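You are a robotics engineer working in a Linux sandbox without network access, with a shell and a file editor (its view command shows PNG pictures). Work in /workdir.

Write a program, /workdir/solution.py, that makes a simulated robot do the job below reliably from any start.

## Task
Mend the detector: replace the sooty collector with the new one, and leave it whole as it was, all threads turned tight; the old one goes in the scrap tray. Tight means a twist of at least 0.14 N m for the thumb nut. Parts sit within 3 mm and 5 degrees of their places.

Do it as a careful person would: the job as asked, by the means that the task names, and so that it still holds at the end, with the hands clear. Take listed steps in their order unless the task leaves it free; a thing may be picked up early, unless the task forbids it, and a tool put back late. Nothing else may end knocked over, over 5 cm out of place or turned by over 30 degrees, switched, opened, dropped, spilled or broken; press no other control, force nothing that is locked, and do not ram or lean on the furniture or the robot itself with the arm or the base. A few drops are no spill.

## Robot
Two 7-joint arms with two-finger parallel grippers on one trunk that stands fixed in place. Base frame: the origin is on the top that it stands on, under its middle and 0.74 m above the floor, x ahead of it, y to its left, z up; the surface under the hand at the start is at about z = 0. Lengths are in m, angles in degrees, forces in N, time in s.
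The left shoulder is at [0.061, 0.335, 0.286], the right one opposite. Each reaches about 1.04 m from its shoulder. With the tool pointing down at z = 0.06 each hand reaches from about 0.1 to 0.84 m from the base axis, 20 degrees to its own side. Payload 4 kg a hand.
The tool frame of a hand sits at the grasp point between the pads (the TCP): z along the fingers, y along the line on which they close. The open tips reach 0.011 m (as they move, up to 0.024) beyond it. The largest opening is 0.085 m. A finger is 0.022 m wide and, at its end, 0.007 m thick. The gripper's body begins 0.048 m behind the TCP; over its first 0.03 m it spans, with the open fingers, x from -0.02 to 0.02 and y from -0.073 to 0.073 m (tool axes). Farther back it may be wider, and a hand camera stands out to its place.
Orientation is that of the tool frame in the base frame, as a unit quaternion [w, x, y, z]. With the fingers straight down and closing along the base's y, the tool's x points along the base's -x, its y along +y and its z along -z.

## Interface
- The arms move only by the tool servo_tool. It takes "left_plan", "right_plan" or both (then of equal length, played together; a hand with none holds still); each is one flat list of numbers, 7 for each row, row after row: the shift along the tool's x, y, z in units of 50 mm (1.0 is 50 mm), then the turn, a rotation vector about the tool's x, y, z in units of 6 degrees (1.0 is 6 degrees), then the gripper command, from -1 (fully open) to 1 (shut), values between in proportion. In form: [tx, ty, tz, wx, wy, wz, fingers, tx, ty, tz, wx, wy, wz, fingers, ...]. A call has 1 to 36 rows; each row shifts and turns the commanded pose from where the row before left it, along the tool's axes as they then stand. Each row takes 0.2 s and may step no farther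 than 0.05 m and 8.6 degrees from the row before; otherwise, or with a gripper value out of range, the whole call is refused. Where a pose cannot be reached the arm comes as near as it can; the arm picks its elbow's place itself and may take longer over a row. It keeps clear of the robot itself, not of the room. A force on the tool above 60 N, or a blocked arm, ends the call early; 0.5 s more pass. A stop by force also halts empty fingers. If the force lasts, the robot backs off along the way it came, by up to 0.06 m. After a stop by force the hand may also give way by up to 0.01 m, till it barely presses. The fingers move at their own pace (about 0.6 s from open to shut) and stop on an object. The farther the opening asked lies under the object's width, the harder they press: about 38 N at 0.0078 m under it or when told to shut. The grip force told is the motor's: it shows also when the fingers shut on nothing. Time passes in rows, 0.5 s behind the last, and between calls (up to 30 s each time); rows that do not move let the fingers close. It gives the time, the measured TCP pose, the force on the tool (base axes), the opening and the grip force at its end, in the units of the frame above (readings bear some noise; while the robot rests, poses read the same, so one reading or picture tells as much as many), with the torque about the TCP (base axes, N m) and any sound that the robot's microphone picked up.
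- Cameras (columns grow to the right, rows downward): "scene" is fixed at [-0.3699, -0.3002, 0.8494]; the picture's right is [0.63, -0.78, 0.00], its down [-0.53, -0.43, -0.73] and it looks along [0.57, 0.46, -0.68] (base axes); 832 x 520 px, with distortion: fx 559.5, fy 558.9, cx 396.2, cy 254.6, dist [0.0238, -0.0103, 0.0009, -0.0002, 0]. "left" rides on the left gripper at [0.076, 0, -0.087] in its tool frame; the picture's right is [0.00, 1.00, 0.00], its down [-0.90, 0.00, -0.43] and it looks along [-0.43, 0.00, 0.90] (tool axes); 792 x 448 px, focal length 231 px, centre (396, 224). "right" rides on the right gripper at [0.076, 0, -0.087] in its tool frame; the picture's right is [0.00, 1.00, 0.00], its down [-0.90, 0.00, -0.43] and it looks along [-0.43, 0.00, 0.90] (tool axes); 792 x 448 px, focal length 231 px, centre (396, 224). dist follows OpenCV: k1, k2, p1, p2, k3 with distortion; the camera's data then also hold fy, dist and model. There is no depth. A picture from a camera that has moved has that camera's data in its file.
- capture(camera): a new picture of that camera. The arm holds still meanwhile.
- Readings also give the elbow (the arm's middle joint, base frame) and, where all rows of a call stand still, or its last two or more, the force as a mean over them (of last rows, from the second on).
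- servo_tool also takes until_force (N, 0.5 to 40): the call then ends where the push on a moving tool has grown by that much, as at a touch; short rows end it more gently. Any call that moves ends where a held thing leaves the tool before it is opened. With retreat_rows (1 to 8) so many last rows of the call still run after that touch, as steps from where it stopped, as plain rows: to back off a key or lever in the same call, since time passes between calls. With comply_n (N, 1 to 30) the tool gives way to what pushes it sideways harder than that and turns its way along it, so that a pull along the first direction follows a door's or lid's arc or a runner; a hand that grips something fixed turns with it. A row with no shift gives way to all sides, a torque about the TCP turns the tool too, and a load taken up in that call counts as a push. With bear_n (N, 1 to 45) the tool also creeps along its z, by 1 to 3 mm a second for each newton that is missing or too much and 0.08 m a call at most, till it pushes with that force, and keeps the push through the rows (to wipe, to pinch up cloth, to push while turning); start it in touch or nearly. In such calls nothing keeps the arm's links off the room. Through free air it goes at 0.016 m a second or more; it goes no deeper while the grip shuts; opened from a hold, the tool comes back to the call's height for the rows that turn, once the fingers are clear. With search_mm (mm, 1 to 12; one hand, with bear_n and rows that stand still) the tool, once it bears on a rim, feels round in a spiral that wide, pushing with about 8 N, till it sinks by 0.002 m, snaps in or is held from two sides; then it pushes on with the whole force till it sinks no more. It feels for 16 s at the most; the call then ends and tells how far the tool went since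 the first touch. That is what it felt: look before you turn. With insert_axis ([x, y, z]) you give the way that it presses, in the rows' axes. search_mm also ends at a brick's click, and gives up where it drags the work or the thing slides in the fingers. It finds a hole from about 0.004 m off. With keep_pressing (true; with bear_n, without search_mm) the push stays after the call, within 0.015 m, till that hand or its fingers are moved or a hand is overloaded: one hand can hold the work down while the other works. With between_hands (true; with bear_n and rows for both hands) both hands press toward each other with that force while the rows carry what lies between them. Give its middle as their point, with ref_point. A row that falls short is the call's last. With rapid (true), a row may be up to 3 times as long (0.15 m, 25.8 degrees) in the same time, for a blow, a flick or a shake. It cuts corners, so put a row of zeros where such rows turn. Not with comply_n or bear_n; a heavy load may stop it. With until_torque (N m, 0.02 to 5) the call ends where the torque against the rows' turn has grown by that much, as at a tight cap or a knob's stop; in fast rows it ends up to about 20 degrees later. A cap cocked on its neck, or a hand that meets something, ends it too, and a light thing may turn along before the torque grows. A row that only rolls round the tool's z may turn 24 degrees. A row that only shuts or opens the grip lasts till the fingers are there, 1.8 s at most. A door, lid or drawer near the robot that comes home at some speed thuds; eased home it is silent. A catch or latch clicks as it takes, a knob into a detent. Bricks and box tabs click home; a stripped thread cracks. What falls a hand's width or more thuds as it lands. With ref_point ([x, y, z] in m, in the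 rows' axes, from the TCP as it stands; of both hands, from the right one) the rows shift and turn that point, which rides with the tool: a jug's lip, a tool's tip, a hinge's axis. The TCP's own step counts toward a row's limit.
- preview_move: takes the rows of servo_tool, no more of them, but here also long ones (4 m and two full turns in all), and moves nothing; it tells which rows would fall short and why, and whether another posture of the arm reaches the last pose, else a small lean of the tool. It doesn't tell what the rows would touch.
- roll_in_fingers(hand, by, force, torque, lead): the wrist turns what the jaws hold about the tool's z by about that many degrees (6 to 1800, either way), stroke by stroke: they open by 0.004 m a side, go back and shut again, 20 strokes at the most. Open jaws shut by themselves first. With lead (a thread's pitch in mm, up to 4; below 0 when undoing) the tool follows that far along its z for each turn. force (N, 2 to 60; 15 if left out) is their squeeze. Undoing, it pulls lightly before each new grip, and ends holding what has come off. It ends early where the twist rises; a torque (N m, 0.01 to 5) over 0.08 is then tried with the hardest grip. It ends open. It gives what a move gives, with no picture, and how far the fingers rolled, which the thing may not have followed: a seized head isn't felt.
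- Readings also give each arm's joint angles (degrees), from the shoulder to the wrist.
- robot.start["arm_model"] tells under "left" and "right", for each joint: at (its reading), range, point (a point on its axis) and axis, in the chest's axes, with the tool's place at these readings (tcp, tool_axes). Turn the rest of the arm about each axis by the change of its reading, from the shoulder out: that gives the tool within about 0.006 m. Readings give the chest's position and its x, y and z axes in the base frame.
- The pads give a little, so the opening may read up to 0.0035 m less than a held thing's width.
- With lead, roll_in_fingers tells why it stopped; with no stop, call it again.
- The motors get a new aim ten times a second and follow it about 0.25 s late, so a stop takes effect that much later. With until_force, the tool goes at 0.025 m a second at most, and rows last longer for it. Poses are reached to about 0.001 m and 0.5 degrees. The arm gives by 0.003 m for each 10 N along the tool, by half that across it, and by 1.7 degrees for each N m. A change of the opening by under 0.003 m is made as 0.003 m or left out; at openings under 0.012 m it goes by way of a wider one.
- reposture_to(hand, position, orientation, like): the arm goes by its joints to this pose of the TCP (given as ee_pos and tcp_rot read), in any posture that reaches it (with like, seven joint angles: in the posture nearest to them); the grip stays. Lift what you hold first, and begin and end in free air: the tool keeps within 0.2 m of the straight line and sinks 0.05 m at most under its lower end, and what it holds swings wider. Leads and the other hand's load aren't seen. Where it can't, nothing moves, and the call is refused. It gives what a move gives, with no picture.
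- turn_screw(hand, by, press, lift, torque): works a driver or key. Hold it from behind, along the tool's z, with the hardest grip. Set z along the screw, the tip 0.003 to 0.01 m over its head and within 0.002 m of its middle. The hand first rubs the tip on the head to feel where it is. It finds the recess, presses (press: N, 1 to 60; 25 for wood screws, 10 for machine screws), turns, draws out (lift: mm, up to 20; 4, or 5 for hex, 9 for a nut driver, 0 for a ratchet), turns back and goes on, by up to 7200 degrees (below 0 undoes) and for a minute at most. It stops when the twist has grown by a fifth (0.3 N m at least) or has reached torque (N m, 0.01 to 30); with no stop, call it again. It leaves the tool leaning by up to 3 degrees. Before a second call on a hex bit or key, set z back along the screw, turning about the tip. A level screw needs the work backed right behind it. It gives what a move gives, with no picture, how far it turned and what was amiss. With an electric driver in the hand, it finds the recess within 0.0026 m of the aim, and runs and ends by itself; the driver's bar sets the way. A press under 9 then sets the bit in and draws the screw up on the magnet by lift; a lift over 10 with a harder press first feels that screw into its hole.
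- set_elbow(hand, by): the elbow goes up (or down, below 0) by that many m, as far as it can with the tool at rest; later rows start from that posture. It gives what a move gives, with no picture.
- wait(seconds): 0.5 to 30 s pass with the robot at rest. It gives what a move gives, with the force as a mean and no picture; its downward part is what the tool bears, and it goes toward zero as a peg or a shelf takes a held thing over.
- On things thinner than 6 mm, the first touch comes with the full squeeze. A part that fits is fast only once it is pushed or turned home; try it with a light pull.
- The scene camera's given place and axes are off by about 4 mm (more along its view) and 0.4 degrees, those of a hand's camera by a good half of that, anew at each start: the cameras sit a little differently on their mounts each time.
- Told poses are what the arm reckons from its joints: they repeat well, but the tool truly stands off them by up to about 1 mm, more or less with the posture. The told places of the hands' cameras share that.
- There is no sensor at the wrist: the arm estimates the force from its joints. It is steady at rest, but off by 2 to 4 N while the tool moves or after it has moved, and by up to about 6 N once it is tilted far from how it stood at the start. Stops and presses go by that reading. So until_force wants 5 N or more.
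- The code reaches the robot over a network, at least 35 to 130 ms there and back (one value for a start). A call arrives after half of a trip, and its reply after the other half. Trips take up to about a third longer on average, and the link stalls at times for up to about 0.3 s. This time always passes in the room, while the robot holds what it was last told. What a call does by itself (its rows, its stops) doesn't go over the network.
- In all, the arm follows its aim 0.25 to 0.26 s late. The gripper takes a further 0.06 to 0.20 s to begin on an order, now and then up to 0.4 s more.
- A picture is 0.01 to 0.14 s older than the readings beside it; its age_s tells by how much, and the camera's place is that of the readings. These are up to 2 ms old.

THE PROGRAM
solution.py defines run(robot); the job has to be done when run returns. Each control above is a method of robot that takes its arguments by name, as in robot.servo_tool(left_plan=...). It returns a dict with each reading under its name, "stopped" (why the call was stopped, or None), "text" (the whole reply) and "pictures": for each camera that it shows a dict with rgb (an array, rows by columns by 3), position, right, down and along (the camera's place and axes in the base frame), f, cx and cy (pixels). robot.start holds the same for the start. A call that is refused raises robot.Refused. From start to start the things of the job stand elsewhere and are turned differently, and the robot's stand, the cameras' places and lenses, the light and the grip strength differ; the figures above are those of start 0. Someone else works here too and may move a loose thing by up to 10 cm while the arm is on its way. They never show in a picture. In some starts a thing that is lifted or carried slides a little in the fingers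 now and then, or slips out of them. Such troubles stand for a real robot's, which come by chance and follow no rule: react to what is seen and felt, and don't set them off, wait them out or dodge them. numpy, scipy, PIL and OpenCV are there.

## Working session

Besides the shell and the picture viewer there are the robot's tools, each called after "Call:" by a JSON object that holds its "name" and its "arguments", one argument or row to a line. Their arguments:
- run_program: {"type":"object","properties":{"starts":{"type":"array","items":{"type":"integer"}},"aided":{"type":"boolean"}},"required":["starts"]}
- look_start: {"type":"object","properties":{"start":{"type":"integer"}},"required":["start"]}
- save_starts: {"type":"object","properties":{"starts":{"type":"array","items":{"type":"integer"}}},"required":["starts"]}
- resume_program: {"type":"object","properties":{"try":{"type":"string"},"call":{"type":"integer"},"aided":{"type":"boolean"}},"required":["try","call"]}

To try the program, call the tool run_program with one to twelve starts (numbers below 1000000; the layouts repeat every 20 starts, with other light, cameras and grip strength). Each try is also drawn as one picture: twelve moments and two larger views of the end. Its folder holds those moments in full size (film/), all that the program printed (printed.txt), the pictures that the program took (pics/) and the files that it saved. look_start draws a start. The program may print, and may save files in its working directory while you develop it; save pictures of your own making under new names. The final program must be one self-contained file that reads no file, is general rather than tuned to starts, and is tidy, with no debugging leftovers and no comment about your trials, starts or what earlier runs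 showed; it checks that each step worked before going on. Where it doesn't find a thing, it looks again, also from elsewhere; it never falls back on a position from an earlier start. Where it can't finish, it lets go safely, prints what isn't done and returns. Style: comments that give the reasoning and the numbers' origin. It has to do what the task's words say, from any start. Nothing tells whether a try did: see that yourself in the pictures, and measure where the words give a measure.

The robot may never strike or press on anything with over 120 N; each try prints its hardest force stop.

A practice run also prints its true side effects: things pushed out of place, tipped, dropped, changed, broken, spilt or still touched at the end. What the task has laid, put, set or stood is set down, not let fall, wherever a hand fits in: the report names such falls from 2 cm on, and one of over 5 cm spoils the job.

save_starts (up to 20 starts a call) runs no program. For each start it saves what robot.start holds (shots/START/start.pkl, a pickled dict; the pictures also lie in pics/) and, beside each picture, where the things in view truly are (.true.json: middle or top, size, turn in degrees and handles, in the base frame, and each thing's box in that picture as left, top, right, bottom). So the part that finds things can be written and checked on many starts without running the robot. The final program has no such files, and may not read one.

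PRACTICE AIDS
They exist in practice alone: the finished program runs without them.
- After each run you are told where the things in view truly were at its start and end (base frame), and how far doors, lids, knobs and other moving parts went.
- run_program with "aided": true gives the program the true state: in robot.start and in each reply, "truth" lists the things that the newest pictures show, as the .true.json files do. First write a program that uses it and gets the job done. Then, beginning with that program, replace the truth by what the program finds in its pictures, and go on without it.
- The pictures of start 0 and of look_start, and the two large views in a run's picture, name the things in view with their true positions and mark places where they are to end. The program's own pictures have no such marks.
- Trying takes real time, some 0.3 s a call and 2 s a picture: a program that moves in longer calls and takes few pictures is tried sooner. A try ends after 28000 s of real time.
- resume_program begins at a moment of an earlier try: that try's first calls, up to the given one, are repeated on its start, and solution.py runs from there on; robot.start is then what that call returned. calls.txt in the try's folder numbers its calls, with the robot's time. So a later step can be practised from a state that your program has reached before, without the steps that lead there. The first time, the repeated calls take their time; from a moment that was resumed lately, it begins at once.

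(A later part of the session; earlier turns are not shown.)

```bash
cd /workdir && cat src/d_hand.py src/e_bench.py
```

```text
# ------------------------------------------------------------------------------------------------
# The hand. A pose is (x, y, z, yaw, pitch): fingers down, leaned by pitch about the line on which
# they close, then turned by yaw about the vertical. Yaw is not wrapped, as the wrist winds up.
# ------------------------------------------------------------------------------------------------

SHUT = 1.0
TIPS = 0.024          # how far the fingertips reach beyond the TCP when they are nearly shut
PAD = 0.011           # half a finger's width
TOUCH = 6.0           # N; the force estimate wanders by 2 to 4 N while the arm moves
STROKE = 23.5         # degrees a row; a plain roll may have 24


def orientation(pose):
    return turn(pose[3], 180 + pose[4])


def yaws(start=0.0, step=15.0):
    """Yaws in steps from one, over all that the wrist might reach."""
    return wrap(start) + np.arange(-360, 361, step)


def between(start, end, step, degrees):
    """Evenly spaced poses from start (left out) to end."""
    count = max(np.linalg.norm((end - start)[:3]) / step, np.linalg.norm((end - start)[3:]) / degrees, 1)
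    return list(np.linspace(start, end, int(np.ceil(count)) + 1)[1:])


def box_points(low, high, spacing=0.008):
    """Points all over the faces of a box."""
    lines = [np.linspace(a, b, int(np.ceil((b - a) / spacing)) + 1) for a, b in zip(low, high)]
    points = np.stack(np.meshgrid(*lines), axis=-1).reshape(-1, 3)
    return points[(np.isclose(points, low) | np.isclose(points, high)).any(axis=1)]


def hand_points(opening):
    """The hand's surface in its own frame, by the robot's data sheet and a little generous."""
    half = opening / 2
    wrist = [0.047 * heading(np.arange(0, 360, 15.0)) - z * UP for z in np.arange(0.078, 0.3, 0.025)]
    pad = box_points((-PAD, half, -0.018), (PAD, half + 0.008, TIPS))
    return np.vstack([pad, pad * [1, -1, 1],
                      box_points((-0.02, -half - 0.031, -0.048), (0.02, half + 0.031, -0.018)),   # links
                      box_points((-0.02, -0.073, -0.09), (0.02, 0.073, -0.048)),                  # body
                      box_points((0.04, -0.047, -0.125), (0.095, 0.047, -0.078), 0.012),          # camera
                      *wrist])


class Hand:
    def __init__(self, robot, side):
        self.robot, self.side = robot, side
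        self.shoulder = np.array([0.061, 0.335 if side == "left" else -0.335, 0.286])
        model = robot.start["arm_model"][side]
        # The arms mirror each other: the last joint counts with the yaw on one, against it on the other.
        self.joint_sense = -np.sign(np.dot(model["axis"][6], model["tool_axes"][2]))
        self.mount = np.zeros(8)
        self.table_colour = None
        self.fingers = -1.0
        self.holding = False
        self.wrist_offset = None
        self.read(robot.start)

    def read(self, reply):
        w, x, y, z = reply[self.side + "_tcp_rot"]
        self.axes = Rotation.from_quat([x, y, z, w]).as_matrix()
        yaw = np.degrees(np.arctan2(-self.axes[0, 1], self.axes[1, 1]))
        pitch = np.degrees(np.arctan2(self.axes[2, 0], -self.axes[2, 2]))
        self.pose = np.r_[reply[self.side + "_ee_pos"], yaw, pitch]
        # The last joint tells which of the yaws a full turn apart this is.
        joint = self.joint_sense * reply[self.side + "_joint angles"][6]
        if self.wrist_offset is not None:
            self.pose[3] += 360 * round((joint - self.wrist_turn(self.pose)) / 360)
        self.wrist_offset = joint - self.pose[3] + self.swing(self.pose)
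        self.opening = reply[self.side + "_opening"]
        self.stopped = reply.get("stopped")

    def look(self):
        self.read(self.robot.wait(seconds=0.5))     # the arm creeps on for a moment after a move
        picture = self.robot.capture(camera=self.side)["pictures"][self.side]
        view = View(picture, self.pose[:3], self.mount, self.table_colour)
        self.table_colour = view.table_colour
        return view

    def row(self, shift=(0, 0, 0), degrees=(0, 0, 0)):
        return [float(v) for v in (*np.divide(shift, 0.05), *np.divide(degrees, 6.0), self.fingers)]

    def roll(self, degrees, rate):
        count = int(abs(degrees) / (rate + 1e-9)) + 1
        return [self.row(degrees=(0, 0, degrees / count))] * count

    def rows_through(self, poses):
        position, axes, rows = self.pose[:3], self.axes, []
        for pose in poses:
            goal = orientation(pose)
            rows.append(self.row(axes.T @ (pose[:3] - position),
                                 Rotation.from_matrix(axes.T @ goal).as_rotvec(degrees=True)))
            position, axes = pose[:3], goal
        return rows

    def play(self, rows, **options):
        """Run the rows; True if the robot ended them early."""
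        for first in range(0, len(rows), 36):
            plan = [value for row in rows[first:first + 36] for value in row]
            self.read(self.robot.servo_tool(**{self.side + "_plan": plan}, **options))
            if self.holding and (self.opening < 0.005 or "left the tool" in (self.stopped or "")):
                self.holding = False
                raise Lost
            if self.stopped:
                return True
        return False

    def move(self, *corners):
        """Through free air, resting for a row at each corner so that it isn't cut. A load goes at
        0.1 m a second, so that it would fall on the spot rather than roll away."""
        poses, step = [self.pose], 0.02 if self.holding else 0.04
        for corner in corners:
            if len(poses) == 1 or not np.allclose(corner, poses[-1]):
                poses += between(poses[-1], corner, step, 7.5) + [corner]
        if self.play(self.rows_through(poses[1:])):
            raise Failure(f"the arm was stopped on its way: {self.stopped}")

    def feel(self, z, force=TOUCH, step=0.003, over=None):
        """Straight up or down to z, above the pose `over`; True if it met something before."""
        goal = raised(self.pose if over is None else over, z)
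        return self.play(self.rows_through(between(self.pose, goal, step, 7.5)), until_force=force)

    def set_opening(self, opening):
        """Shut with the full force for None, else go to that opening."""
        self.holding = False
        fingers = SHUT if opening is None else 1 - 2 * opening / 0.085
        if fingers != self.fingers:
            self.fingers = fingers
            self.play([self.row()])

    def twist(self, degrees, rate=STROKE, **options):
        """Shut the fingers and roll the wrist, above 0 the way that tightens; returns how far."""
        start, self.fingers, self.holding = self.pose[3], SHUT, True
        self.play([self.row()] + self.roll(degrees, rate), **options)
        return start - self.pose[3]

    def wind_back(self, pose, opening):
        """Open the fingers and roll back to a pose. They are centred on it only afterwards, as
        the pose that is read in or right after a grip is a strained one."""
        self.set_opening(opening)
        if self.play(self.roll(self.pose[3] - pose[3], STROKE)):
            raise Failure(f"the wrist was stopped: {self.stopped}")
        self.move(pose)

    def can_follow(self, corners):
        """Whether the robot itself finds the whole way in reach and clear of its own body."""
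        poses = [self.pose]
        for corner in corners:
            poses += between(poses[-1], corner, 0.08, 35.0)
        plan = [value for row in self.rows_through(poses[1:]) for value in row]
        try:
            return "fall short" not in self.robot.preview_move(**{self.side + "_plan": plan})["text"]
        except self.robot.Refused:
            return False

    def swing(self, pose):
        return np.degrees(np.arctan2(pose[1] - self.shoulder[1], pose[0] - self.shoulder[0]))

    def wrist_turn(self, pose):
        """The last joint's angle to expect at a pose: it makes up for the arm's swing as well."""
        return self.wrist_offset + pose[3] - self.swing(pose)

    def may_reach(self, pose):
        """A quick guess before the robot is asked. The wrist, 0.31 behind the TCP, can't come nearer
        to the shoulder than 0.243 (the elbow's limit) nor go farther than 0.73."""
        wrist = pose[:3] - 0.31 * orientation(pose)[:, 2]
        return 0.255 < np.linalg.norm(wrist - self.shoulder) < 0.68 and abs(self.wrist_turn(pose)) < 155


# ------------------------------------------------------------------------------------------------
# The bench: what stands where, as a map of heights that the hand has to stay above.
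# ------------------------------------------------------------------------------------------------

@dataclass(eq=False)
class Part:
    kind: Kind
    name: str
    place: np.ndarray          # where it was last seen or set down
    seated: bool = True        # in its place on the detector
    seat_yaw: float = 0.0      # the yaw that it had there

    @property
    def spot(self):
        return self.kind.spot(self.place)

    @property
    def top(self):
        return self.place[2] + self.kind.span(self.place[4])[1]


class Clearance:
    """How far a set of points stays from everything in a map of heights."""

    MARGINS = (0.002, 0.004, 0.007, 0.010, 0.015, 0.022)

    def __init__(self, patch, heights):
        self.patch = patch
        grown = [cv2.dilate(heights, patch.disc(margin)) for margin in self.MARGINS]
        # No margin is kept from the table and the tray's floor, since parts are set down on them.
        self.maps = np.dstack([np.where(g > TRAY_FLOOR + 0.001, g + margin, -0.001)
                               for g, margin in zip(grown, self.MARGINS)])

    def of(self, points, pose):
        """The widest margin that these points of the hand's frame keep at a pose; 0 if none."""
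        placed = points @ orientation(pose).T + pose[:3]
        kept = (self.patch.lookup(self.maps, placed) < placed[:, 2:]).all(axis=0)
        return max([0.0] + [margin for margin, ok in zip(self.MARGINS, kept) if ok])


class Bench:
    def __init__(self, centre, yaw):
        self.patch = Patch((0.15, 0.0), 0.5, 0.002)
        self.centre, self.yaw = centre, yaw        # the detector's axis and the line of its studs
        self.tray = None                           # (point, yaw)
        self.parts = []
        self.bare = np.zeros(self.patch.xy.shape[:2], bool)
        self.unknown = np.zeros(self.bare.shape, np.float32)

    @property
    def studs(self):
        return [self.centre + side * STUD_OFFSET * heading(self.yaw)[:2] for side in (-1, 1)]

    def distance(self, centre, size=(0, 0), yaw=0.0):
        """From each cell to a rectangle, or to a point."""
        local = (self.patch.xy - centre[:2]) @ turn(yaw)[:2, :2]
        return np.linalg.norm(np.maximum(np.abs(local) - np.divide(size, 2), 0), axis=-1)

    def distance_to(self, part):
        kind, (yaw, tilt) = part.kind, part.place[3:]
        if kind is PLATE:
            return self.distance(part.place, PLATE_SIZE, yaw)
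        if tilt > 80 and tilt < 110:
            return self.distance(part.spot, (kind.height, 2 * kind.radius), yaw)
        return np.maximum(self.distance(part.spot) - kind.radius, 0)

    def in_tray(self):
        return self.distance(self.tray[0], TRAY_SIZE - 0.012, self.tray[1]) == 0

    def known_heights(self, without=()):
        heights = np.zeros(self.bare.shape, np.float32)

        def add(height, distance, radius=0.0):
            covered = distance <= radius + self.patch.step / 2
            heights[covered] = np.maximum(heights[covered], height)

        # The robot: the post's foot, plate and mast, and the feet of both arms.
        add(0.07, self.distance((0.005, 0)), 0.05)
        add(0.10, self.distance((-0.02, 0), (0.19, 0.06)))
        add(0.60, self.distance((-0.045, 0), (0.10, 0)), 0.018)
        for side in (-1, 1):
            add(0.60, self.distance((0.061, side * 0.335)), 0.048)
        # The detector: block, ears, gas pipes (taken to be on both sides), socket and studs.
        add(BLOCK_TOP, self.distance(self.centre, BLOCK_SIZE, self.yaw))
        add(0.010, self.distance(self.centre, (0.184, 0.022), self.yaw))
        add(0.022, self.distance(self.centre, (0.060, 0.100), self.yaw))
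        add(0.056, self.distance(self.centre), 0.022)
        for stud in self.studs:
            add(0.099, self.distance(stud), 0.004)
        if self.tray:
            add(TRAY_RIM, self.distance(self.tray[0], TRAY_SIZE, self.tray[1]))
            heights[self.in_tray()] = TRAY_FLOOR
        for part in self.parts:
            if part not in without:
                add(part.top, self.distance_to(part))
        return heights

    def height_under(self, part, point):
        """The top of what stands at a point, leaving out the part itself."""
        return float(self.known_heights((part,))[self.distance(point) < 0.008].max())

    def clearance(self, without=()):
        return Clearance(self.patch, np.maximum(self.known_heights(without), self.unknown))

    def hidden(self, points, eye, heights):
        """Which of these points lie in or behind something, as seen from the eye."""
        sights = (points + share * (eye - points) for share in np.arange(0, 0.6, 0.015))
        return np.any([self.patch.lookup(heights, sight) > sight[..., 2] for sight in sights], axis=0)

    def map_table(self, view):
        """Find the bare table. Whatever else is large and not a known thing counts as a wall that
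        leans back like the leaflet, which stands 0.265 high and 20 degrees off the vertical."""
        known = self.known_heights()
        around = self.distance(self.centre, (0.184, 0.064), self.yaw)
        self.bare = bare_table(view, self.patch, (around > 0.01) & (around < 0.03)) & (known == 0)
        explained = self.hidden(self.patch.at(0.0), view.eye, known)
        explained = cv2.dilate(np.uint8(explained), self.patch.disc(0.008)) > 0
        walls = cv2.morphologyEx(np.uint8(~self.bare & ~explained), cv2.MORPH_OPEN, self.patch.disc(0.03))
        # A small part and a shadow can make a blot of 0.07 together; a wall is over 0.12 each way.
        _, labels, stats, _ = cv2.connectedComponentsWithStats(walls)
        walls[stats[labels, cv2.CC_STAT_AREA] < (0.12 / self.patch.step) ** 2] = 0
        depth = cv2.distanceTransform(walls, cv2.DIST_L2, 5) * self.patch.step
        self.unknown = np.minimum(depth * np.tan(np.radians(72)), 0.275).astype(np.float32)

    def room(self, load):
        """For each cell, how far the free table reaches around it."""
        room = cv2.distanceTransform(np.uint8(self.bare), cv2.DIST_L2, 5) * self.patch.step
        room = np.minimum(room, self.distance(self.tray[0], TRAY_SIZE, self.tray[1]) - 0.01)
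        for part in self.parts:
            if not part.seated and part is not load:
                # The open fingers and their links need 0.025 beside a part to take it again.
                room = np.minimum(room, self.distance_to(part) - 0.02)
        return room

    def seats(self, part):
        """The points over which a part belongs, the studs or the detector's axis, if they are free."""
        rivals = [p for p in self.parts if p.seated and p is not part and p.kind.seat == part.kind.seat]
        return [seat for seat in (self.studs if part.kind is NUT else [self.centre])
                if all(apart(seat, p.place) > 0.01 for p in rivals)]

    def footings(self, part, point, within, step):
        """The spots near a point on which a lost part may rest: on the table, in the tray, on the
        block or the plate, or anywhere along the way down to its seat."""
        others = [p for p in self.parts if p is not part]
        heights = self.known_heights((part,))
        levels = np.float32([TRAY_FLOOR, BLOCK_TOP] + [p.top for p in others if p.kind is PLATE])
        floor, needs = heights * np.isin(heights, levels), 0.6 * part.kind.radius
        # Ears, pipes and the tray's rim are drawn too large to rule a spot out.
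        free = cv2.dilate(heights, self.patch.disc(needs)) < np.maximum(floor, TRAY_RIM) + 0.001
        free &= self.unknown < 0.05
        for other in others:
            free &= (self.distance_to(other) > needs) | (other.kind is PLATE)
        spots = Patch(point, within, step).spots(0.0)
        spots[:, 2] = self.patch.lookup(floor, spots)
        found = [spots[self.patch.lookup(free, spots)]]
        for seat in self.seats(part):
            if apart(seat, point) < within:
                top = max(self.height_under(part, seat), part.kind.seat)
                found.append(Patch(seat, 0.005, step).spots(*np.arange(part.kind.seat, top + 0.002, 0.003)))
        return np.vstack(found)

    def worth_matching(self, part, view):
        """The footings of a part on which a picture would show it, and doesn't show bare table."""
        spots = self.footings(part, view.eye, 0.3, 0.002)
        middles = spots + part.kind.height / 2 * UP
        # The line of sight is followed from where it leaves the part, which may sit around another.
        hidden = self.hidden(middles + part.kind.radius * unit(view.eye - middles), view.eye,
                             np.maximum(self.known_heights((part,)), self.unknown))
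        shown = self.patch.lookup(np.isfinite(view.sample("plain", self.patch.at(0.0))), spots)
        bare = self.patch.lookup(bare_table(view, self.patch, self.bare), spots) & (spots[:, 2] == 0)
        return spots[shown & ~bare & ~hidden]

    def misses(self, part, view):
        """Whether a picture shows bare table where a part was left standing on it."""
        if part.seated or part.place[4] or part.place[2] > TRAY_FLOOR / 2 or apart(part.place, view.eye) > 0.25:
            return False
        top = raised(part.place[:3], part.top)
        return not self.hidden(top, view.eye, self.known_heights((part,))) and vanished(view, part.kind, part.place)
```

```bash
cd /workdir && cat src/f_grasp.py
```

```text
# ------------------------------------------------------------------------------------------------
# Ways to hold a part. One that has fallen over is stood up by taking it with the hand leaning one
# way and setting it down with the hand leaning the other; one on its head takes two such turns.
# ------------------------------------------------------------------------------------------------

LEANS = np.arange(-48, 67, 6.0)     # beyond these the camera, or the wrist, would meet the table


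class Option(NamedTuple):
    """A pose that the hand might go to."""
    cost: float
    pose: np.ndarray
    tilt: float = 0.0      # for a grasp: the tilt at which the part is then to be set down


@lru_cache(maxsize=None)
def hold(kind, tilt, lean, goal):
    """The deepest hold that keeps the tips off the table both now and with the part turned to the
    tilt `goal`: the TCP from the part's foot, in the hand's yaw, and the length that the pads cover."""

    def lowest_tcp(part_tilt, pitch):
        below, above = kind.span(part_tilt)
        tips = 0.0015 - below if part_tilt % 180 else above - kind.reach
        return tips + TIPS * np.cos(np.radians(pitch)) + PAD * abs(np.sin(np.radians(pitch)))

    axes, axis = turn(0, 180 + lean), turn(0, tilt)[:, 2]
    if goal == tilt:
        # With no turn to make, the pads are centred on the stretch that they may hold.
        middle = kind.reach / 2 if abs(tilt) == 180 else kind.height - kind.reach / 2
        direction, value = axes[:, 0], axes[:, 0] @ axis * middle
    else:
        # A part that is only laid on its side may drop the last 0.003, which makes the hold deeper.
        direction, value = turn(0, goal - tilt)[2], lowest_tcp(goal, lean + goal - tilt) - 0.003 * (goal != 0)
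    tcp = np.linalg.solve([UP, (0, 1, 0), direction], [lowest_tcp(tilt, lean), 0, value])
    held = (np.outer(np.arange(*kind.sections[-1][1:], 0.0005), axis) - tcp) @ axes
    return tcp, 0.0005 * np.sum((np.abs(held[:, 0]) < PAD) & (held[:, 2] < TIPS))


def grasps(kind, place, pitch):
    """The ways to take a part. Best is one that has it upright with the hand at `pitch`, and at
    the part's own yaw, as the hand then retraces the poses in which it took it off and set it down."""
    options = []
    for sense in (1, -1) if place[4] else (1,):
        tilt = sense * place[4]
        if place[4] % 180:
            turned = yaws(place[3] + 90 * (1 - sense), 360)
        else:
            turned = yaws(place[3], 180 if kind is PLATE else 15)
        for lean in LEANS:
            for goal in sense * np.array([t for t in kind.tilts if t == place[4] or t < place[4] - 35]):
                put = lean + goal - tilt
                if LEANS[0] <= put <= LEANS[-1]:
                    tcp, covered = hold(kind, tilt, lean, goal)
                    if tilt:
                        # Each further turn or move costs 10; a short hold is a weak one.
                        cost = 10 * (abs(goal) > 0) + 10 * (goal == tilt) + max(abs(lean), abs(put)) / 30
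                        cost += 0.02 / max(covered, 0.001)
                    else:
                        cost = abs(lean - pitch) / 10 + 3 * (lean != pitch)
                    options += [Option(cost + 0.7 * (abs(wrap(yaw - place[3])) > 1),
                                       np.r_[place[:3] + turn(yaw) @ tcp, yaw, lean], goal)
                                for yaw in turned if covered > 0.0045]
    return options


@dataclass
class Load:
    """A part in the hand."""
    part: Part
    foot: np.ndarray       # the middle of its foot in the hand's frame
    yaw: float             # its yaw less the hand's
    pitch: float           # the hand's pitch at which it stands upright
    tilt: float = 0.0      # at which it is to be set down
    exact: bool = False    # measured on the table and taken straight from above, so fit to be put in

    def place(self, pose):
        return np.r_[pose[:3] + orientation(pose) @ self.foot, pose[3] + self.yaw, pose[4] - self.pitch]

    def pose(self, spot, yaw):
        """The hand's pose, at this yaw, in which the part rests on a spot."""
        pose = np.r_[self.part.kind.resting(np.array(spot), yaw, self.tilt)[:4], self.pitch + self.tilt]
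        pose[:3] -= orientation(pose) @ self.foot
        return pose

    def released(self, pose):
        """Its place once it is let go in this pose."""
        yaw = pose[3] + (self.yaw if self.tilt == 0 else 180 * (self.tilt < 0))
        return self.part.kind.resting(self.part.kind.spot(self.place(pose)), yaw, abs(self.tilt))

    def points(self, slide=0.0):
        """Its surface in the hand's frame, and again slid down the fingers."""
        kind = self.part.kind
        if kind is PLATE:
            surface = box_points((*-PLATE_SIZE / 2, 0.002), (*PLATE_SIZE / 2, kind.height))
        else:
            surface = np.vstack([radius * heading(np.arange(0, 360, 30.0)) + h * UP for radius, low, high in kind.sections
                                 for h in np.linspace(low, high, 4)])
        points = surface @ turn(0, 180 + self.pitch) + self.foot
        return np.vstack([points, points + slide * UP])
```

```bash
cd /workdir && cat src/g_job.py
```

```text
# ------------------------------------------------------------------------------------------------
# The job.
# ------------------------------------------------------------------------------------------------

SURVEY = np.array([0.18, 0.0, 0.33, 0.0, 0.0])   # sees the table between the arms, from over the leaflet
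LOOKOUTS = ((0.2, 0.0), (0.2, 0.16), (0.2, -0.16), (0.08, 0.12), (0.08, -0.12), (0.34, -0.16), (0.34, 0.16))
DETOURS = ((0.06, 0), (0, 0.05), (0, -0.05), (0.13, 0), (0.2, 0))     # to get round the post or an arm's foot
HOVER = 0.05             # above a grasp: the tips clear the part, and the camera sees it from near
LEAD, SEEN = 0.25, 0.33  # scores worth a closer look, and good enough to go by
THREAD = 2200.0          # degrees from tight to off: a good six turns
TIGHT = 0.3              # N m; twice the 0.14 asked for, as the wrist's estimate errs by up to 0.15
EASE = 150.0             # degrees by which one nut alone tips the plate; it is backed off so far till the other is on
NUT_GAP = NUT.width + 0.009     # the opening with which the fingers go back for another stroke


class Job:
    def __init__(self, robot):
        self.robot = robot
        # The arm that starts over the middle of the table does the work.
        self.side, self.idle = sorted(("left", "right"), key=lambda side: abs(robot.start[side + "_ee_pos"][1]))
        self.hand = Hand(robot, self.side)
        self.bench = self.load = self.came_from = None

    # -- Getting about -----------------------------------------------------------------------------

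    def clearance(self, *without):
        return self.bench.clearance((*without, *([self.load.part] if self.load else [])))

    def route(self, goal, clearance, beyond):
        """Corners of a way to the goal: up, level (if need be with a bend) and down again, no
        higher than it takes to pass everything by 0.01. The arm must also reach the poses `beyond`."""
        hand, points = self.hand, hand_points(self.hand.opening)
        if self.load:
            # A load may slide down till its top is at the fingertips.
            points = np.vstack([points, self.load.points(slide=self.load.part.kind.reach)])
        middle = (hand.pose + goal) / 2
        detours = [[]] + [[middle + [x, y, 0, 0, 0]] for x, y in DETOURS]
        # Next to either end the way can't be roomier than that end is.
        ends = min(clearance.of(points, hand.pose), clearance.of(points, goal), 0.01)
        low, asked = max(hand.pose[2], goal[2]), 0
        heights = np.arange(low, max(low, SURVEY[2]) + 0.04, 0.02)
        # High up only the robot itself is near, and of that it keeps clear by its own model as well.
        for z, margin in [(z, 0.01) for z in heights] + [(z, 0.002) for z in heights if z > 0.2]:
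            for detour in detours:
                corners = [raised(pose, z) for pose in (hand.pose, *detour, goal)]
                level = [p for a, b in zip(corners, corners[1:]) for p in between(a, b, 0.012, 8.0)]
                if all(clearance.of(points, p) >= (margin if 1 < i < len(level) - 2 else min(ends, margin))
                       for i, p in enumerate(level)):
                    if hand.can_follow([*corners, goal, *beyond]):
                        return [*corners, goal]
                    asked += 1
                    overhead = [raised(p, SURVEY[2]) for p in corners]
                    if asked == 4 or (asked == 1 and not hand.can_follow([*overhead, goal, *beyond])):
                        return None
        return None

    def approach(self, options, lift, opening=None, without=(), suits=lambda pose: True):
        """Go to `lift` above the best of the options and return it; None if there is no way to any.
        Room counts as well: a margin of 0.015 adds 1 to an option's cost, one of 0.002 adds 7.5."""
        hand = self.hand
        points = hand_points(opening or hand.opening)
        points = np.vstack([points, self.load.points()]) if self.load else points
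        near, way = self.clearance(*without), self.clearance()
        ranked = []
        for option in sorted(options, key=lambda o: o.cost):
            pose = option.pose
            if len(ranked) < 300 and hand.may_reach(pose):
                margin = min(near.of(points, raised(pose, pose[2] + dz)) for dz in (0.002, lift))
                if margin and suits(pose):
                    strain = max(abs(hand.wrist_turn(pose)) - 110, 0) / 60 + abs(pose[3] - hand.pose[3]) / 400
                    ranked.append((option.cost + 0.015 / min(margin, 0.015) + strain, option))
        for _, option in sorted(ranked, key=lambda entry: entry[0])[:60]:
            pose = option.pose
            # A pose from which the hand couldn't rise again, as under the other arm, is a trap.
            corners = self.route(raised(pose, pose[2] + lift), way, [pose, raised(pose, max(pose[2], 0.18))])
            if corners:
                self.came_from = hand.pose
                hand.move(*corners)
                return option
        return self.approach(options, lift, opening, without, suits) if self.leave_corner() else None

    def leave_corner(self):
        """If the hand can't rise where it is, go back to where it came from; True if it did."""
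        hand, back, self.came_from = self.hand, self.came_from, None
        if back is None or hand.can_follow([raised(hand.pose, SURVEY[2])]):
            return False
        corners = self.route(raised(back, hand.pose[2]), self.clearance(), [])
        if corners:
            hand.move(*corners[:-1])
        return bool(corners)

    def look_from(self, point, z, count=1):
        """Pictures from different sides with the fingers over a point, or as near as there is room."""
        views, used = [], []
        for _ in range(count):
            options = [Option(dz * 20 + abs(pitch) / 20, np.array([*point[:2], z + dz, yaw, pitch]))
                       for dz in (0, 0.03, 0.06, 0.1) for pitch in (0, -15, 15, -30, 30) for yaw in yaws(0, 30)
                       if all(abs(wrap(yaw - other)) > 80 for other in used)]
            if self.approach(options, 0.0):
                used.append(self.hand.pose[3])
                views.append(self.hand.look())
        return views

    # -- Finding things ----------------------------------------------------------------------------

    def fold_idle_arm(self):
        """Swing the idle arm to its side, with the upper arm leaning outward instead of over the table."""
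        outward = 1 if self.idle == "left" else -1
        self.robot.reposture_to(hand=self.idle, position=[0.25, 0.68 * outward, 0.42], orientation=[0, 0, 1, 0],
                                like=[-105, 36, -90, 75, 37, 104, -155])

    def find_detector(self):
        """Look over the table for the blue plate; returns the picture."""
        hand, patch = self.hand, Patch((0.15, 0), 0.45, 0.003)
        for shift in ((0, 0), (0.1, 0), (0, 0.1), (0, -0.1)):
            corners = [raised(hand.pose, max(hand.pose[2], SURVEY[2])), SURVEY + [*shift, 0, 0, 0]]
            if hand.can_follow(corners):
                hand.move(*corners)
                view = hand.look()
                # A whole plate scores about 0.6, as the nuts and the chimney cover the rest.
                blue = tinted(view, patch, PLATE.seat + PLATE.height, "brass", -1)
                score, centre, yaw = find_rectangle(blue, patch, PLATE_SIZE)
                if score > 0.45:
                    self.bench = Bench(centre, yaw)
                    return view
        raise Failure("could not find the detector")

    def find_tray(self, views):
        """Look for the red tray, first in the given pictures, then from other places."""
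        patch = Patch((0.15, 0), 0.45, 0.003)
        for lookout in (None, *LOOKOUTS):
            for view in self.look_from(lookout, 0.28) if lookout else views:
                # Whole it scores over 0.9, half hidden by the fingers about 0.7.
                score, centre, yaw = find_rectangle(tinted(view, patch, TRAY_RIM, "red", 1), patch, TRAY_SIZE)
                if score > 0.62:
                    self.bench.tray = (centre, yaw)
                    return
        raise Failure("could not find the scrap tray")

    def measure_detector(self):
        """Calibrate the camera on the detector and put its parts on the map; returns the pictures."""
        hand, bench, views = self.hand, self.bench, []
        for height in (0.16, 0.18):
            # Four yaws over 225 degrees, about the middle of the wrist's range.
            here = np.array([*bench.centre, height, hand.pose[3], 0.0])
            middle = here[3] - hand.wrist_turn(here)
            for turned in np.copysign(1, here[3] - middle) * np.array([140.0, 65.0, -10.0, -85.0]):
                if self.approach([Option(abs(d) / 20 + dz * 50, np.r_[here[:2], height + dz, middle + turned + d, 0])
                                  for d in (0, -20, 20, -40, 40) for dz in (0, 0.02, 0.04)], 0.0):
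                    views.append(hand.look())
            if len(views) >= 3:
                (first, second, _), agree = calibrate(views, bench.centre, bench.yaw)
                if agree > 0.55:
                    bench.centre = (first + second) / 2
                    bench.yaw = float(np.degrees(np.arctan2(*(second - first)[::-1])))
                    return views
        raise Failure("could not make out the nuts and the chimney")

    def survey(self):
        self.fold_idle_arm()
        top = self.find_detector()
        bench = self.bench
        kinds = {"first thumb nut": NUT, "second thumb nut": NUT, "clamp plate": PLATE, "chimney": CHIMNEY,
                 "insulator ring": RING, "sooty collector": SOOTY}
        bench.parts = [Part(kind, name, np.zeros(5)) for name, kind in kinds.items()]
        *self.nuts, self.plate, self.chimney, self.ring, self.old = bench.parts

        def draw_map():
            for part, point in zip(bench.parts, bench.studs + [bench.centre] * 4):
                self.seat(part, point)
            self.find_tray([top])
            bench.map_table(top)

        draw_map()
        views = self.measure_detector()
        draw_map()          # again, now with the camera's true mount
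        self.new = Part(COLLECTOR, "new collector", np.array([*LOOKOUTS[0], 0.0, 0.0, 0.0]), seated=False)
        self.search(self.new, [top, *views])
        bench.parts.append(self.new)
        bench.map_table(top)

    def seat(self, part, point):
        part.place, part.seated = np.array([*point[:2], part.kind.seat, self.bench.yaw, 0.0]), True

    def sight(self, part, views, spots):
        """Update a part's place from near pictures; False if it is on none of these spots."""
        if not views or not len(spots):
            return False
        kind, yaw = part.kind, part.place[3]
        (score, place), = locate(views, kind, spots)
        if score < SEEN:
            return False
        if place[4] % 180 == 0:
            place[3] = yaw + wrap(place[3] - yaw, 180) * (kind is PLATE)
        if place[4] == 0:
            fitted, agree = fit(views[-1:], kind, place)
            place = fitted if agree > 0.3 else place
        part.place = place
        return True

    def leads(self, part, views):
        """Places on the bench at which each of these far pictures seems to show the part, best first."""
        found = []
        for view in views:
            spots = self.bench.worth_matching(part, view)
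            for score, place in locate([view], part.kind, spots, count=10) if len(spots) else []:
                # Clutter matches a lying part about 0.06 better than an upright one, and is densest
                # on the detector.
                on_detector = part.kind.spot(place)[2] > TRAY_RIM
                found.append((score - 0.06 * (place[4] != 0) - 0.04 * on_detector, place))
        return [place for score, place in sorted(found, key=lambda entry: -entry[0])[:4] if score > LEAD]

    def search(self, part, views=()):
        """Find a part that isn't where it was: take leads from afar and look at each from two sides."""
        bench, kind, lost_at, tried = self.bench, part.kind, part.place, []
        part.seated = False
        for lookout in (None, lost_at[:2], *LOOKOUTS):
            if lookout is None:
                # What is lost over its seat has most likely dropped back onto it.
                leads = [np.array([*seat, bench.height_under(part, seat), 0, 0]) for seat in bench.seats(part)
                         if not views and apart(seat, lost_at) < 0.015] + self.leads(part, views)
            else:
                leads = self.leads(part, self.look_from(lookout, 0.22))
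            for lead in leads:
                if all(apart(lead, place) > 0.01 for place in tried):
                    tried.append(lead)
                    part.place = lead
                    spots = bench.footings(part, part.spot, 0.02, 0.001)
                    if self.sight(part, self.look_from(part.spot, part.top + 0.06, count=2), spots):
                        for seat in bench.seats(part):
                            rise = part.place[2] - kind.seat
                            if apart(seat, part.place) < 0.004 and abs(rise) < (0.008 if kind is NUT else 0.004):
                                self.seat(part, seat)
                        return
        raise Failure(f"could not find the {part.name}")

    # -- Taking and setting down -------------------------------------------------------------------

    def gap(self, kind, tilt=0.0):
        """The opening to come down with: 0.009 a side is ample for a part seen from near."""
        return (2 * kind.radius if tilt else kind.width) + 0.018

    def reach_for(self, part, choose):
        """Bring the open fingers down around a part in one of the ways that `choose` gives for its
        place. Returns that option and whether the part was measured well."""
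        hand, bench, kind = self.hand, self.bench, part.kind
        for _ in range(6):
            planned = part.place
            hand.set_opening(self.gap(kind, planned[4]))
            stack = [p for p in bench.parts if p.seated and apart(part.place, bench.centre) < 0.06 and part.top > 0.07]
            option = self.approach(choose(planned), HOVER, without=(part, *stack))
            if not option:
                raise Failure(f"found no clear way to the {part.name}")
            above, pose = hand.look(), option.pose
            moved = [p for p in bench.parts if p is not part and bench.misses(p, above)]
            if moved:
                self.search(moved[0])
                continue
            if not part.seated:
                if not self.sight(part, [above], Patch(part.spot, 0.02, 0.001).spots(part.spot[2])):
                    raise Lost
                turned = wrap(part.place[3] - planned[3])
                if part.place[4] != planned[4] or apart(part.place, planned) > 0.006 or abs(turned) > 12:
                    continue
                pose = np.r_[part.place[:3] + turn(turned) @ (pose - planned)[:3], pose[3] + turned, pose[4]]
< truncated lines 267-322 >
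...e a pose till it stands, and let go."""
        hand, load = self.hand, self.load
        level = load.part.kind.spot(load.place(pose))[2]
        hand.feel(pose[2] - 0.015, step=0.004, over=pose)
        load.part.place = raised(load.released(hand.pose), level + load.part.kind.span(load.tilt)[0])
        self.back_off(load.part.kind)

    def park(self, pitch=0.0):
        """Set the load on a free piece of table from which it can be taken on."""
        hand, load, bench, kind = self.hand, self.load, self.bench, self.load.part.kind
        room, spots, options = bench.room(load.part), bench.patch.xy[::8, ::8].reshape(-1, 2), []
        length = PLATE_SIZE[0] - PLATE_SIZE[1] if kind is PLATE else kind.height * (load.tilt % 180 != 0)
        for yaw in yaws(0, 30):
            spine = np.outer((-0.5, 0, 0.5), length * heading(yaw)[:2])
            spare = bench.patch.lookup(room, spots[:, None] + spine).min(axis=1) - kind.radius - 0.005
            # Near the detector, but each mm of room around the part is worth 3 mm of way.
            costs = np.linalg.norm(spots - bench.centre, axis=1) - 3 * np.minimum(spare, 0.025)
            options += [Option(10 * cost, load.pose((*spot, 0.0), yaw))
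                        for cost, spot in zip(costs[spare > 0], spots[spare > 0]) if cost < 0.45]
        gap, clearance = self.gap(kind, load.tilt), self.clearance()
        points = hand_points(gap)

        def leads_on(pose):
            """Whether the next grasp, which turns it further or delivers it, has room there."""
            return any(hand.may_reach(o.pose) and clearance.of(points, raised(o.pose, o.pose[2] + 0.002)) >= 0.01
                       for o in grasps(kind, load.released(pose), pitch)
                       if (abs(o.tilt) < abs(load.tilt) if load.tilt else o.pose[4] == pitch))

        as_wanted = load.tilt == 0 and abs(load.pitch - pitch) < 1.5
        option = self.approach(options, kind.reach + 0.008, gap, suits=lambda pose: as_wanted or leads_on(pose))
        if not option:
            raise Failure(f"found no place to set down the {load.part.name}")
        self.set_down(option.pose)

    def carry(self, part, deliver=None, pitch=0.0):
        """Take a part and hand it to `deliver`, or else stand it on the table. If it gets lost it is
        searched for; if it can't be delivered the way it is held, it is set down and taken afresh."""
        for _ in range(12):
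            try:
                self.take(part, pitch)
                upright = self.load.tilt == 0
                if deliver and deliver():
                    return
                self.park(pitch)
                if upright and not deliver:
                    return
            except Lost:
                if self.load:
                    part.place, self.load = self.load.place(self.hand.pose), None
                self.search(part)
        raise Failure(f"could not keep hold of the {part.name}")

    # -- The scrap tray ----------------------------------------------------------------------------

    def tray_options(self, load):
        centre, yaw = self.bench.tray
        spots = [(x, y) for x in (-0.025, 0, 0.025) for y in (-0.012, 0, 0.012)]
        return [Option(20 * np.hypot(*spot), load.pose((*(centre + turn(yaw)[:2, :2] @ spot), TRAY_FLOOR), turned))
                for spot in spots for turned in yaws(0, 30)]

    def pitch_for_tray(self):
        """The least lean of the fingers on the old collector at which the arm can reach the tray."""
        clearance, points = self.clearance(), hand_points(self.gap(SOOTY))
        for pitch in sorted(LEANS, key=abs):
            foot = -hold(SOOTY, 0.0, pitch, 0.0)[0] @ turn(0, 180 + pitch)
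            poses = [option.pose for option in self.tray_options(Load(self.old, foot, 0.0, pitch))]
            if sum(self.hand.may_reach(p) and clearance.of(points, raised(p, p[2] + 0.01)) >= 0.007 for p in poses) >= 6:
                return pitch
        raise Failure("the scrap tray is out of reach")

    def set_in_tray(self):
        for _ in range(4):
            before = self.bench.tray[0]
            option = self.approach(self.tray_options(self.load), 0.07, self.gap(SOOTY))
            if not option:
                return False
            self.find_tray([self.hand.look()])
            if apart(self.bench.tray[0], before) < 0.01:
                self.set_down(option.pose)
                return True
        return False

    def scrapped(self):
        """Look whether the old collector is in the tray."""
        views = self.look_from(self.old.spot, 0.16)
        self.find_tray(views)
        if not self.sight(self.old, views, Patch(self.old.spot, 0.02, 0.001).spots(TRAY_FLOOR)):
            self.search(self.old)
        return self.bench.patch.lookup(self.bench.in_tray(), self.old.spot)

    def scrap(self):
        """See to it that the old collector is in the tray."""
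        for _ in range(4):
            if not self.old.seated and self.scrapped():
                return
            self.carry(self.old, self.set_in_tray, self.pitch_for_tray())
        raise Failure("the sooty collector does not stay in the tray")

    # -- Fitting -----------------------------------------------------------------------------------

    def load_stray(self, lowest):
        """How far the load shows from where it is taken to be in the fingers."""
        view = self.hand.look()
        return stray(view, self.load.part.kind, self.load.place(self.hand.pose), lowest)

    def fit_on(self, spot, turned):
        """Lower the load onto a spot of the detector, with the hand at one of these (cost, yaw).
        False if it won't go down or has slid in the fingers; the hand is then above it again."""
        hand, load, bench, kind = self.hand, self.load, self.bench, self.load.part.kind
        if not load.exact:
            return False
        entry = bench.height_under(load.part, spot)
        lift = kind.reach + 0.004
        option = self.approach([Option(cost, load.pose(raised(spot, entry + 0.004), yaw)) for cost, yaw in turned],
                               lift, self.gap(kind), [p for p in bench.parts if p.seated])
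        if not option:
            raise Failure(f"found no clear way to the detector with the {load.part.name}")
        pose = load.pose(spot, option.pose[3])
        for _ in range(3):
            if self.load_stray(kind.reach) > 0.0012:
                break
            # The joints stick by up to 1 mm, so the aim is corrected twice on the way down.
            for height in (0.004, 0.0):
                hand.move(raised(pose, option.pose[2] + height))
            # A chamfer that guides the part feels like a touch at first, but gives way to twice that.
            for force in (TOUCH + 1, 2 * TOUCH + 2):
                if hand.pose[2] - pose[2] > 0.0015:
                    hand.feel(pose[2] - 0.005, force, step=0.0025, over=pose)
            if hand.pose[2] - pose[2] > 0.0015:
                hand.play([hand.row()] * 2, bear_n=8, search_mm=4)
            # The hand may also have got down because the part was pushed up in the fingers.
            if abs(hand.pose[2] - pose[2]) < 0.0025 and apart(hand.pose, pose) < 0.003 and self.load_stray(0) < 0.002:
                return True
            hand.feel(option.pose[2] + lift, force=25, step=0.005)
            hand.move(raised(pose, option.pose[2] + lift))
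        return False

    def stack(self, part):
        """Put a part on the detector's axis, if it can be done turned the way it was."""

        def deliver():
            first = part.seat_yaw - self.load.yaw
            turned = [(3 * (abs(wrap(yaw - first)) > 1), yaw) for yaw in yaws(first, 180 if part.kind is PLATE else 15)]
            if not self.fit_on(np.r_[self.bench.centre, part.kind.seat], turned):
                return False
            self.back_off(part.kind)
            self.seat(part, self.bench.centre)
            return True

        self.carry(part, deliver)

    # -- The thumb nuts ----------------------------------------------------------------------------

    def nut_height(self, turned):
        """The TCP's height for the deepest hold on a nut that is so many degrees off tight."""
        return np.interp(turned, (0, THREAD), (NUT.seat, NUT_LOOSE)) + NUT.height - NUT.reach + TIPS

    def sweep(self, stud):
        """The widest turn, up to 188 degrees, that the hand can make on a stud: its pose on a tight
        nut at the end from which it tightens, and the angle."""
        hand, points = self.hand, hand_points(self.gap(NUT))
        clearance = self.clearance(*[p for p in self.bench.parts if p.seated])
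        pose = np.array([*stud[:2], self.nut_height(0), hand.pose[3], 0.0])
        step = STROKE / 2
        poses = [np.r_[pose[:3], pose[3] - hand.wrist_turn(pose) - step * i, 0] for i in range(-13, 14)]
        free = [hand.may_reach(p) and clearance.of(points, p) >= 0.004 for p in poses]
        for count in (16, 12, 8, 6, 4, 2):
            for first in sorted(range(len(poses) - count), key=lambda i: abs(i + count / 2 - 13)):
                start, end = poses[first], poses[first + count]
                way = [raised(hand.pose, 0.25), raised(start, 0.25), start, end, raised(end, 0.25)]
                if all(free[first:first + count + 1]) and hand.can_follow(way):
                    return start, step * count
        raise Failure("there is no room to turn a thumb nut")

    def unscrew(self, nut):
        """Turn a nut off its stud. A light pull before each new grip tells when it is free, so a
        loose nut is never let go; ends holding it."""
        hand = self.hand
        pose, angle = self.sweep(nut.place)
        pose[3] -= angle
        self.reach_for(nut, lambda _: [Option(0.0, pose)])
        for turned in np.arange(angle, 2 * THREAD, angle):
            hand.twist(-angle)
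            if hand.stopped:
                raise Failure(f"the {nut.name} would not turn: {hand.stopped}")
            # A nut that still holds may only make the arm give, by 0.003 for 10 N, without a stop.
            if not hand.feel(pose[2] + 0.006, force=8) and hand.pose[2] > pose[2] + 0.0035:
                self.load = Load(nut, max(pose[2] - NUT_LOOSE, TIPS) * UP, 0.0, 0.0)
                return
            pose[2] = self.nut_height(turned + angle)
            hand.wind_back(pose, NUT_GAP)
        raise Failure(f"the {nut.name} does not come off")

    def turn_nut(self, pose, angle, degrees):
        """Turn the nut between the fingers by so much, in strokes within a sweep, whatever it takes."""
        count = int(np.ceil(abs(degrees) / angle))
        for _ in range(count):
            self.hand.wind_back(pose - [0, 0, 0, angle * (degrees < 0), 0], NUT_GAP)
            self.hand.twist(degrees / count)

    def tighten(self, nut, pose, angle, ease=0.0):
        """Run the nut between the fingers down till it is tight, and then `ease` degrees back.
        Returns whether it is seen down on the plate."""
        hand, turned, firm = self.hand, 0.0, 0
        # Side loads feign a rise of the twist in one stroke of eight, so it has to come early in three running.
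        while firm < 3 and turned < 1.5 * THREAD:
            if turned:
                hand.wind_back(pose, NUT_GAP)
            stroke = hand.twist(angle, until_torque=TIGHT)
            turned += max(stroke, 5)
            firm = firm + 1 if hand.stopped and stroke < 70 else 0
        # One more turn leaves no doubt: the pads slip on the knurl well before the thread would suffer.
        self.turn_nut(pose, angle, 360)
        self.turn_nut(pose, angle, -ease)
        hand.wind_back(pose, NUT_GAP)
        down = stray(hand.look(), NUT, nut.place, 0.002) < 0.0012
        self.back_off(NUT)
        return down

    def screw_on(self, nut, stud, ease=0.0):
        def deliver():
            pose, angle = self.sweep(stud)
            if not self.fit_on(np.r_[stud, NUT_LOOSE], [(0, pose[3])]):
                return False
            self.load = None
            self.seat(nut, stud)
            if not self.tighten(nut, pose, angle, ease):
                raise Lost      # it has missed its thread or jammed on it, so it has to come off again
            return True

        self.carry(nut, deliver)

    def retighten(self, nut):
        pose, angle = self.sweep(nut.place)
        self.reach_for(nut, lambda _: [Option(0.0, pose)])
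        if not self.tighten(nut, pose, angle):
            raise Failure(f"the {nut.name} does not come down on the plate")

    # -- From start to end -------------------------------------------------------------------------

    def steps(self):
        return [
            ("finding the parts", self.survey),
            ("taking off the first nut", lambda: self.carry(self.nuts[0])),
            ("taking off the second nut", lambda: self.carry(self.nuts[1])),
            ("taking off the clamp plate", lambda: self.carry(self.plate)),
            ("taking off the chimney", lambda: self.carry(self.chimney)),
            ("taking off the insulator ring", lambda: self.carry(self.ring)),
            ("scrapping the sooty collector", self.scrap),
            ("fitting the new collector", lambda: self.stack(self.new)),
            ("fitting the insulator ring", lambda: self.stack(self.ring)),
            ("fitting the chimney", lambda: self.stack(self.chimney)),
            ("fitting the clamp plate", lambda: self.stack(self.plate)),
            ("screwing on the first nut", lambda: self.screw_on(self.nuts[0], self.bench.studs[0], EASE)),
            ("screwing on the second nut", lambda: self.screw_on(self.nuts[1], self.bench.studs[1])),
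            ("tightening the first nut", lambda: self.retighten(self.nuts[0])),
            ("checking the scrap tray", self.scrap),
        ]

    def withdraw(self):
        """Set down whatever is still in the fingers, on free table or else right below, and rise clear."""
        hand = self.hand
        for put_down in (self.park, lambda: self.set_down(raised(hand.pose, 0.02))):
            if self.load:
                with suppress(Failure, Lost, self.robot.Refused):
                    put_down()
                self.load = self.load if hand.holding else None
        with suppress(Failure, self.robot.Refused):
            hand.set_opening(min(hand.opening + 0.018, 0.085))
            hand.feel(max(hand.pose[2], 0.25), force=20, step=0.02)


def run(robot):
    job = Job(robot)
    steps = job.steps()
    for number, (name, step) in enumerate(steps):
        try:
            step()
        except (Failure, Lost, robot.Refused) as reason:
            print(f"Stopped while {name}: {str(reason) or 'a part went missing'}.")
            print("Not done:", "; ".join(later for later, _ in steps[number:]) + ".")
            break
    else:
        print("The collector is replaced, both nuts are tight and the old collector is in the tray.")
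    job.withdraw()
```

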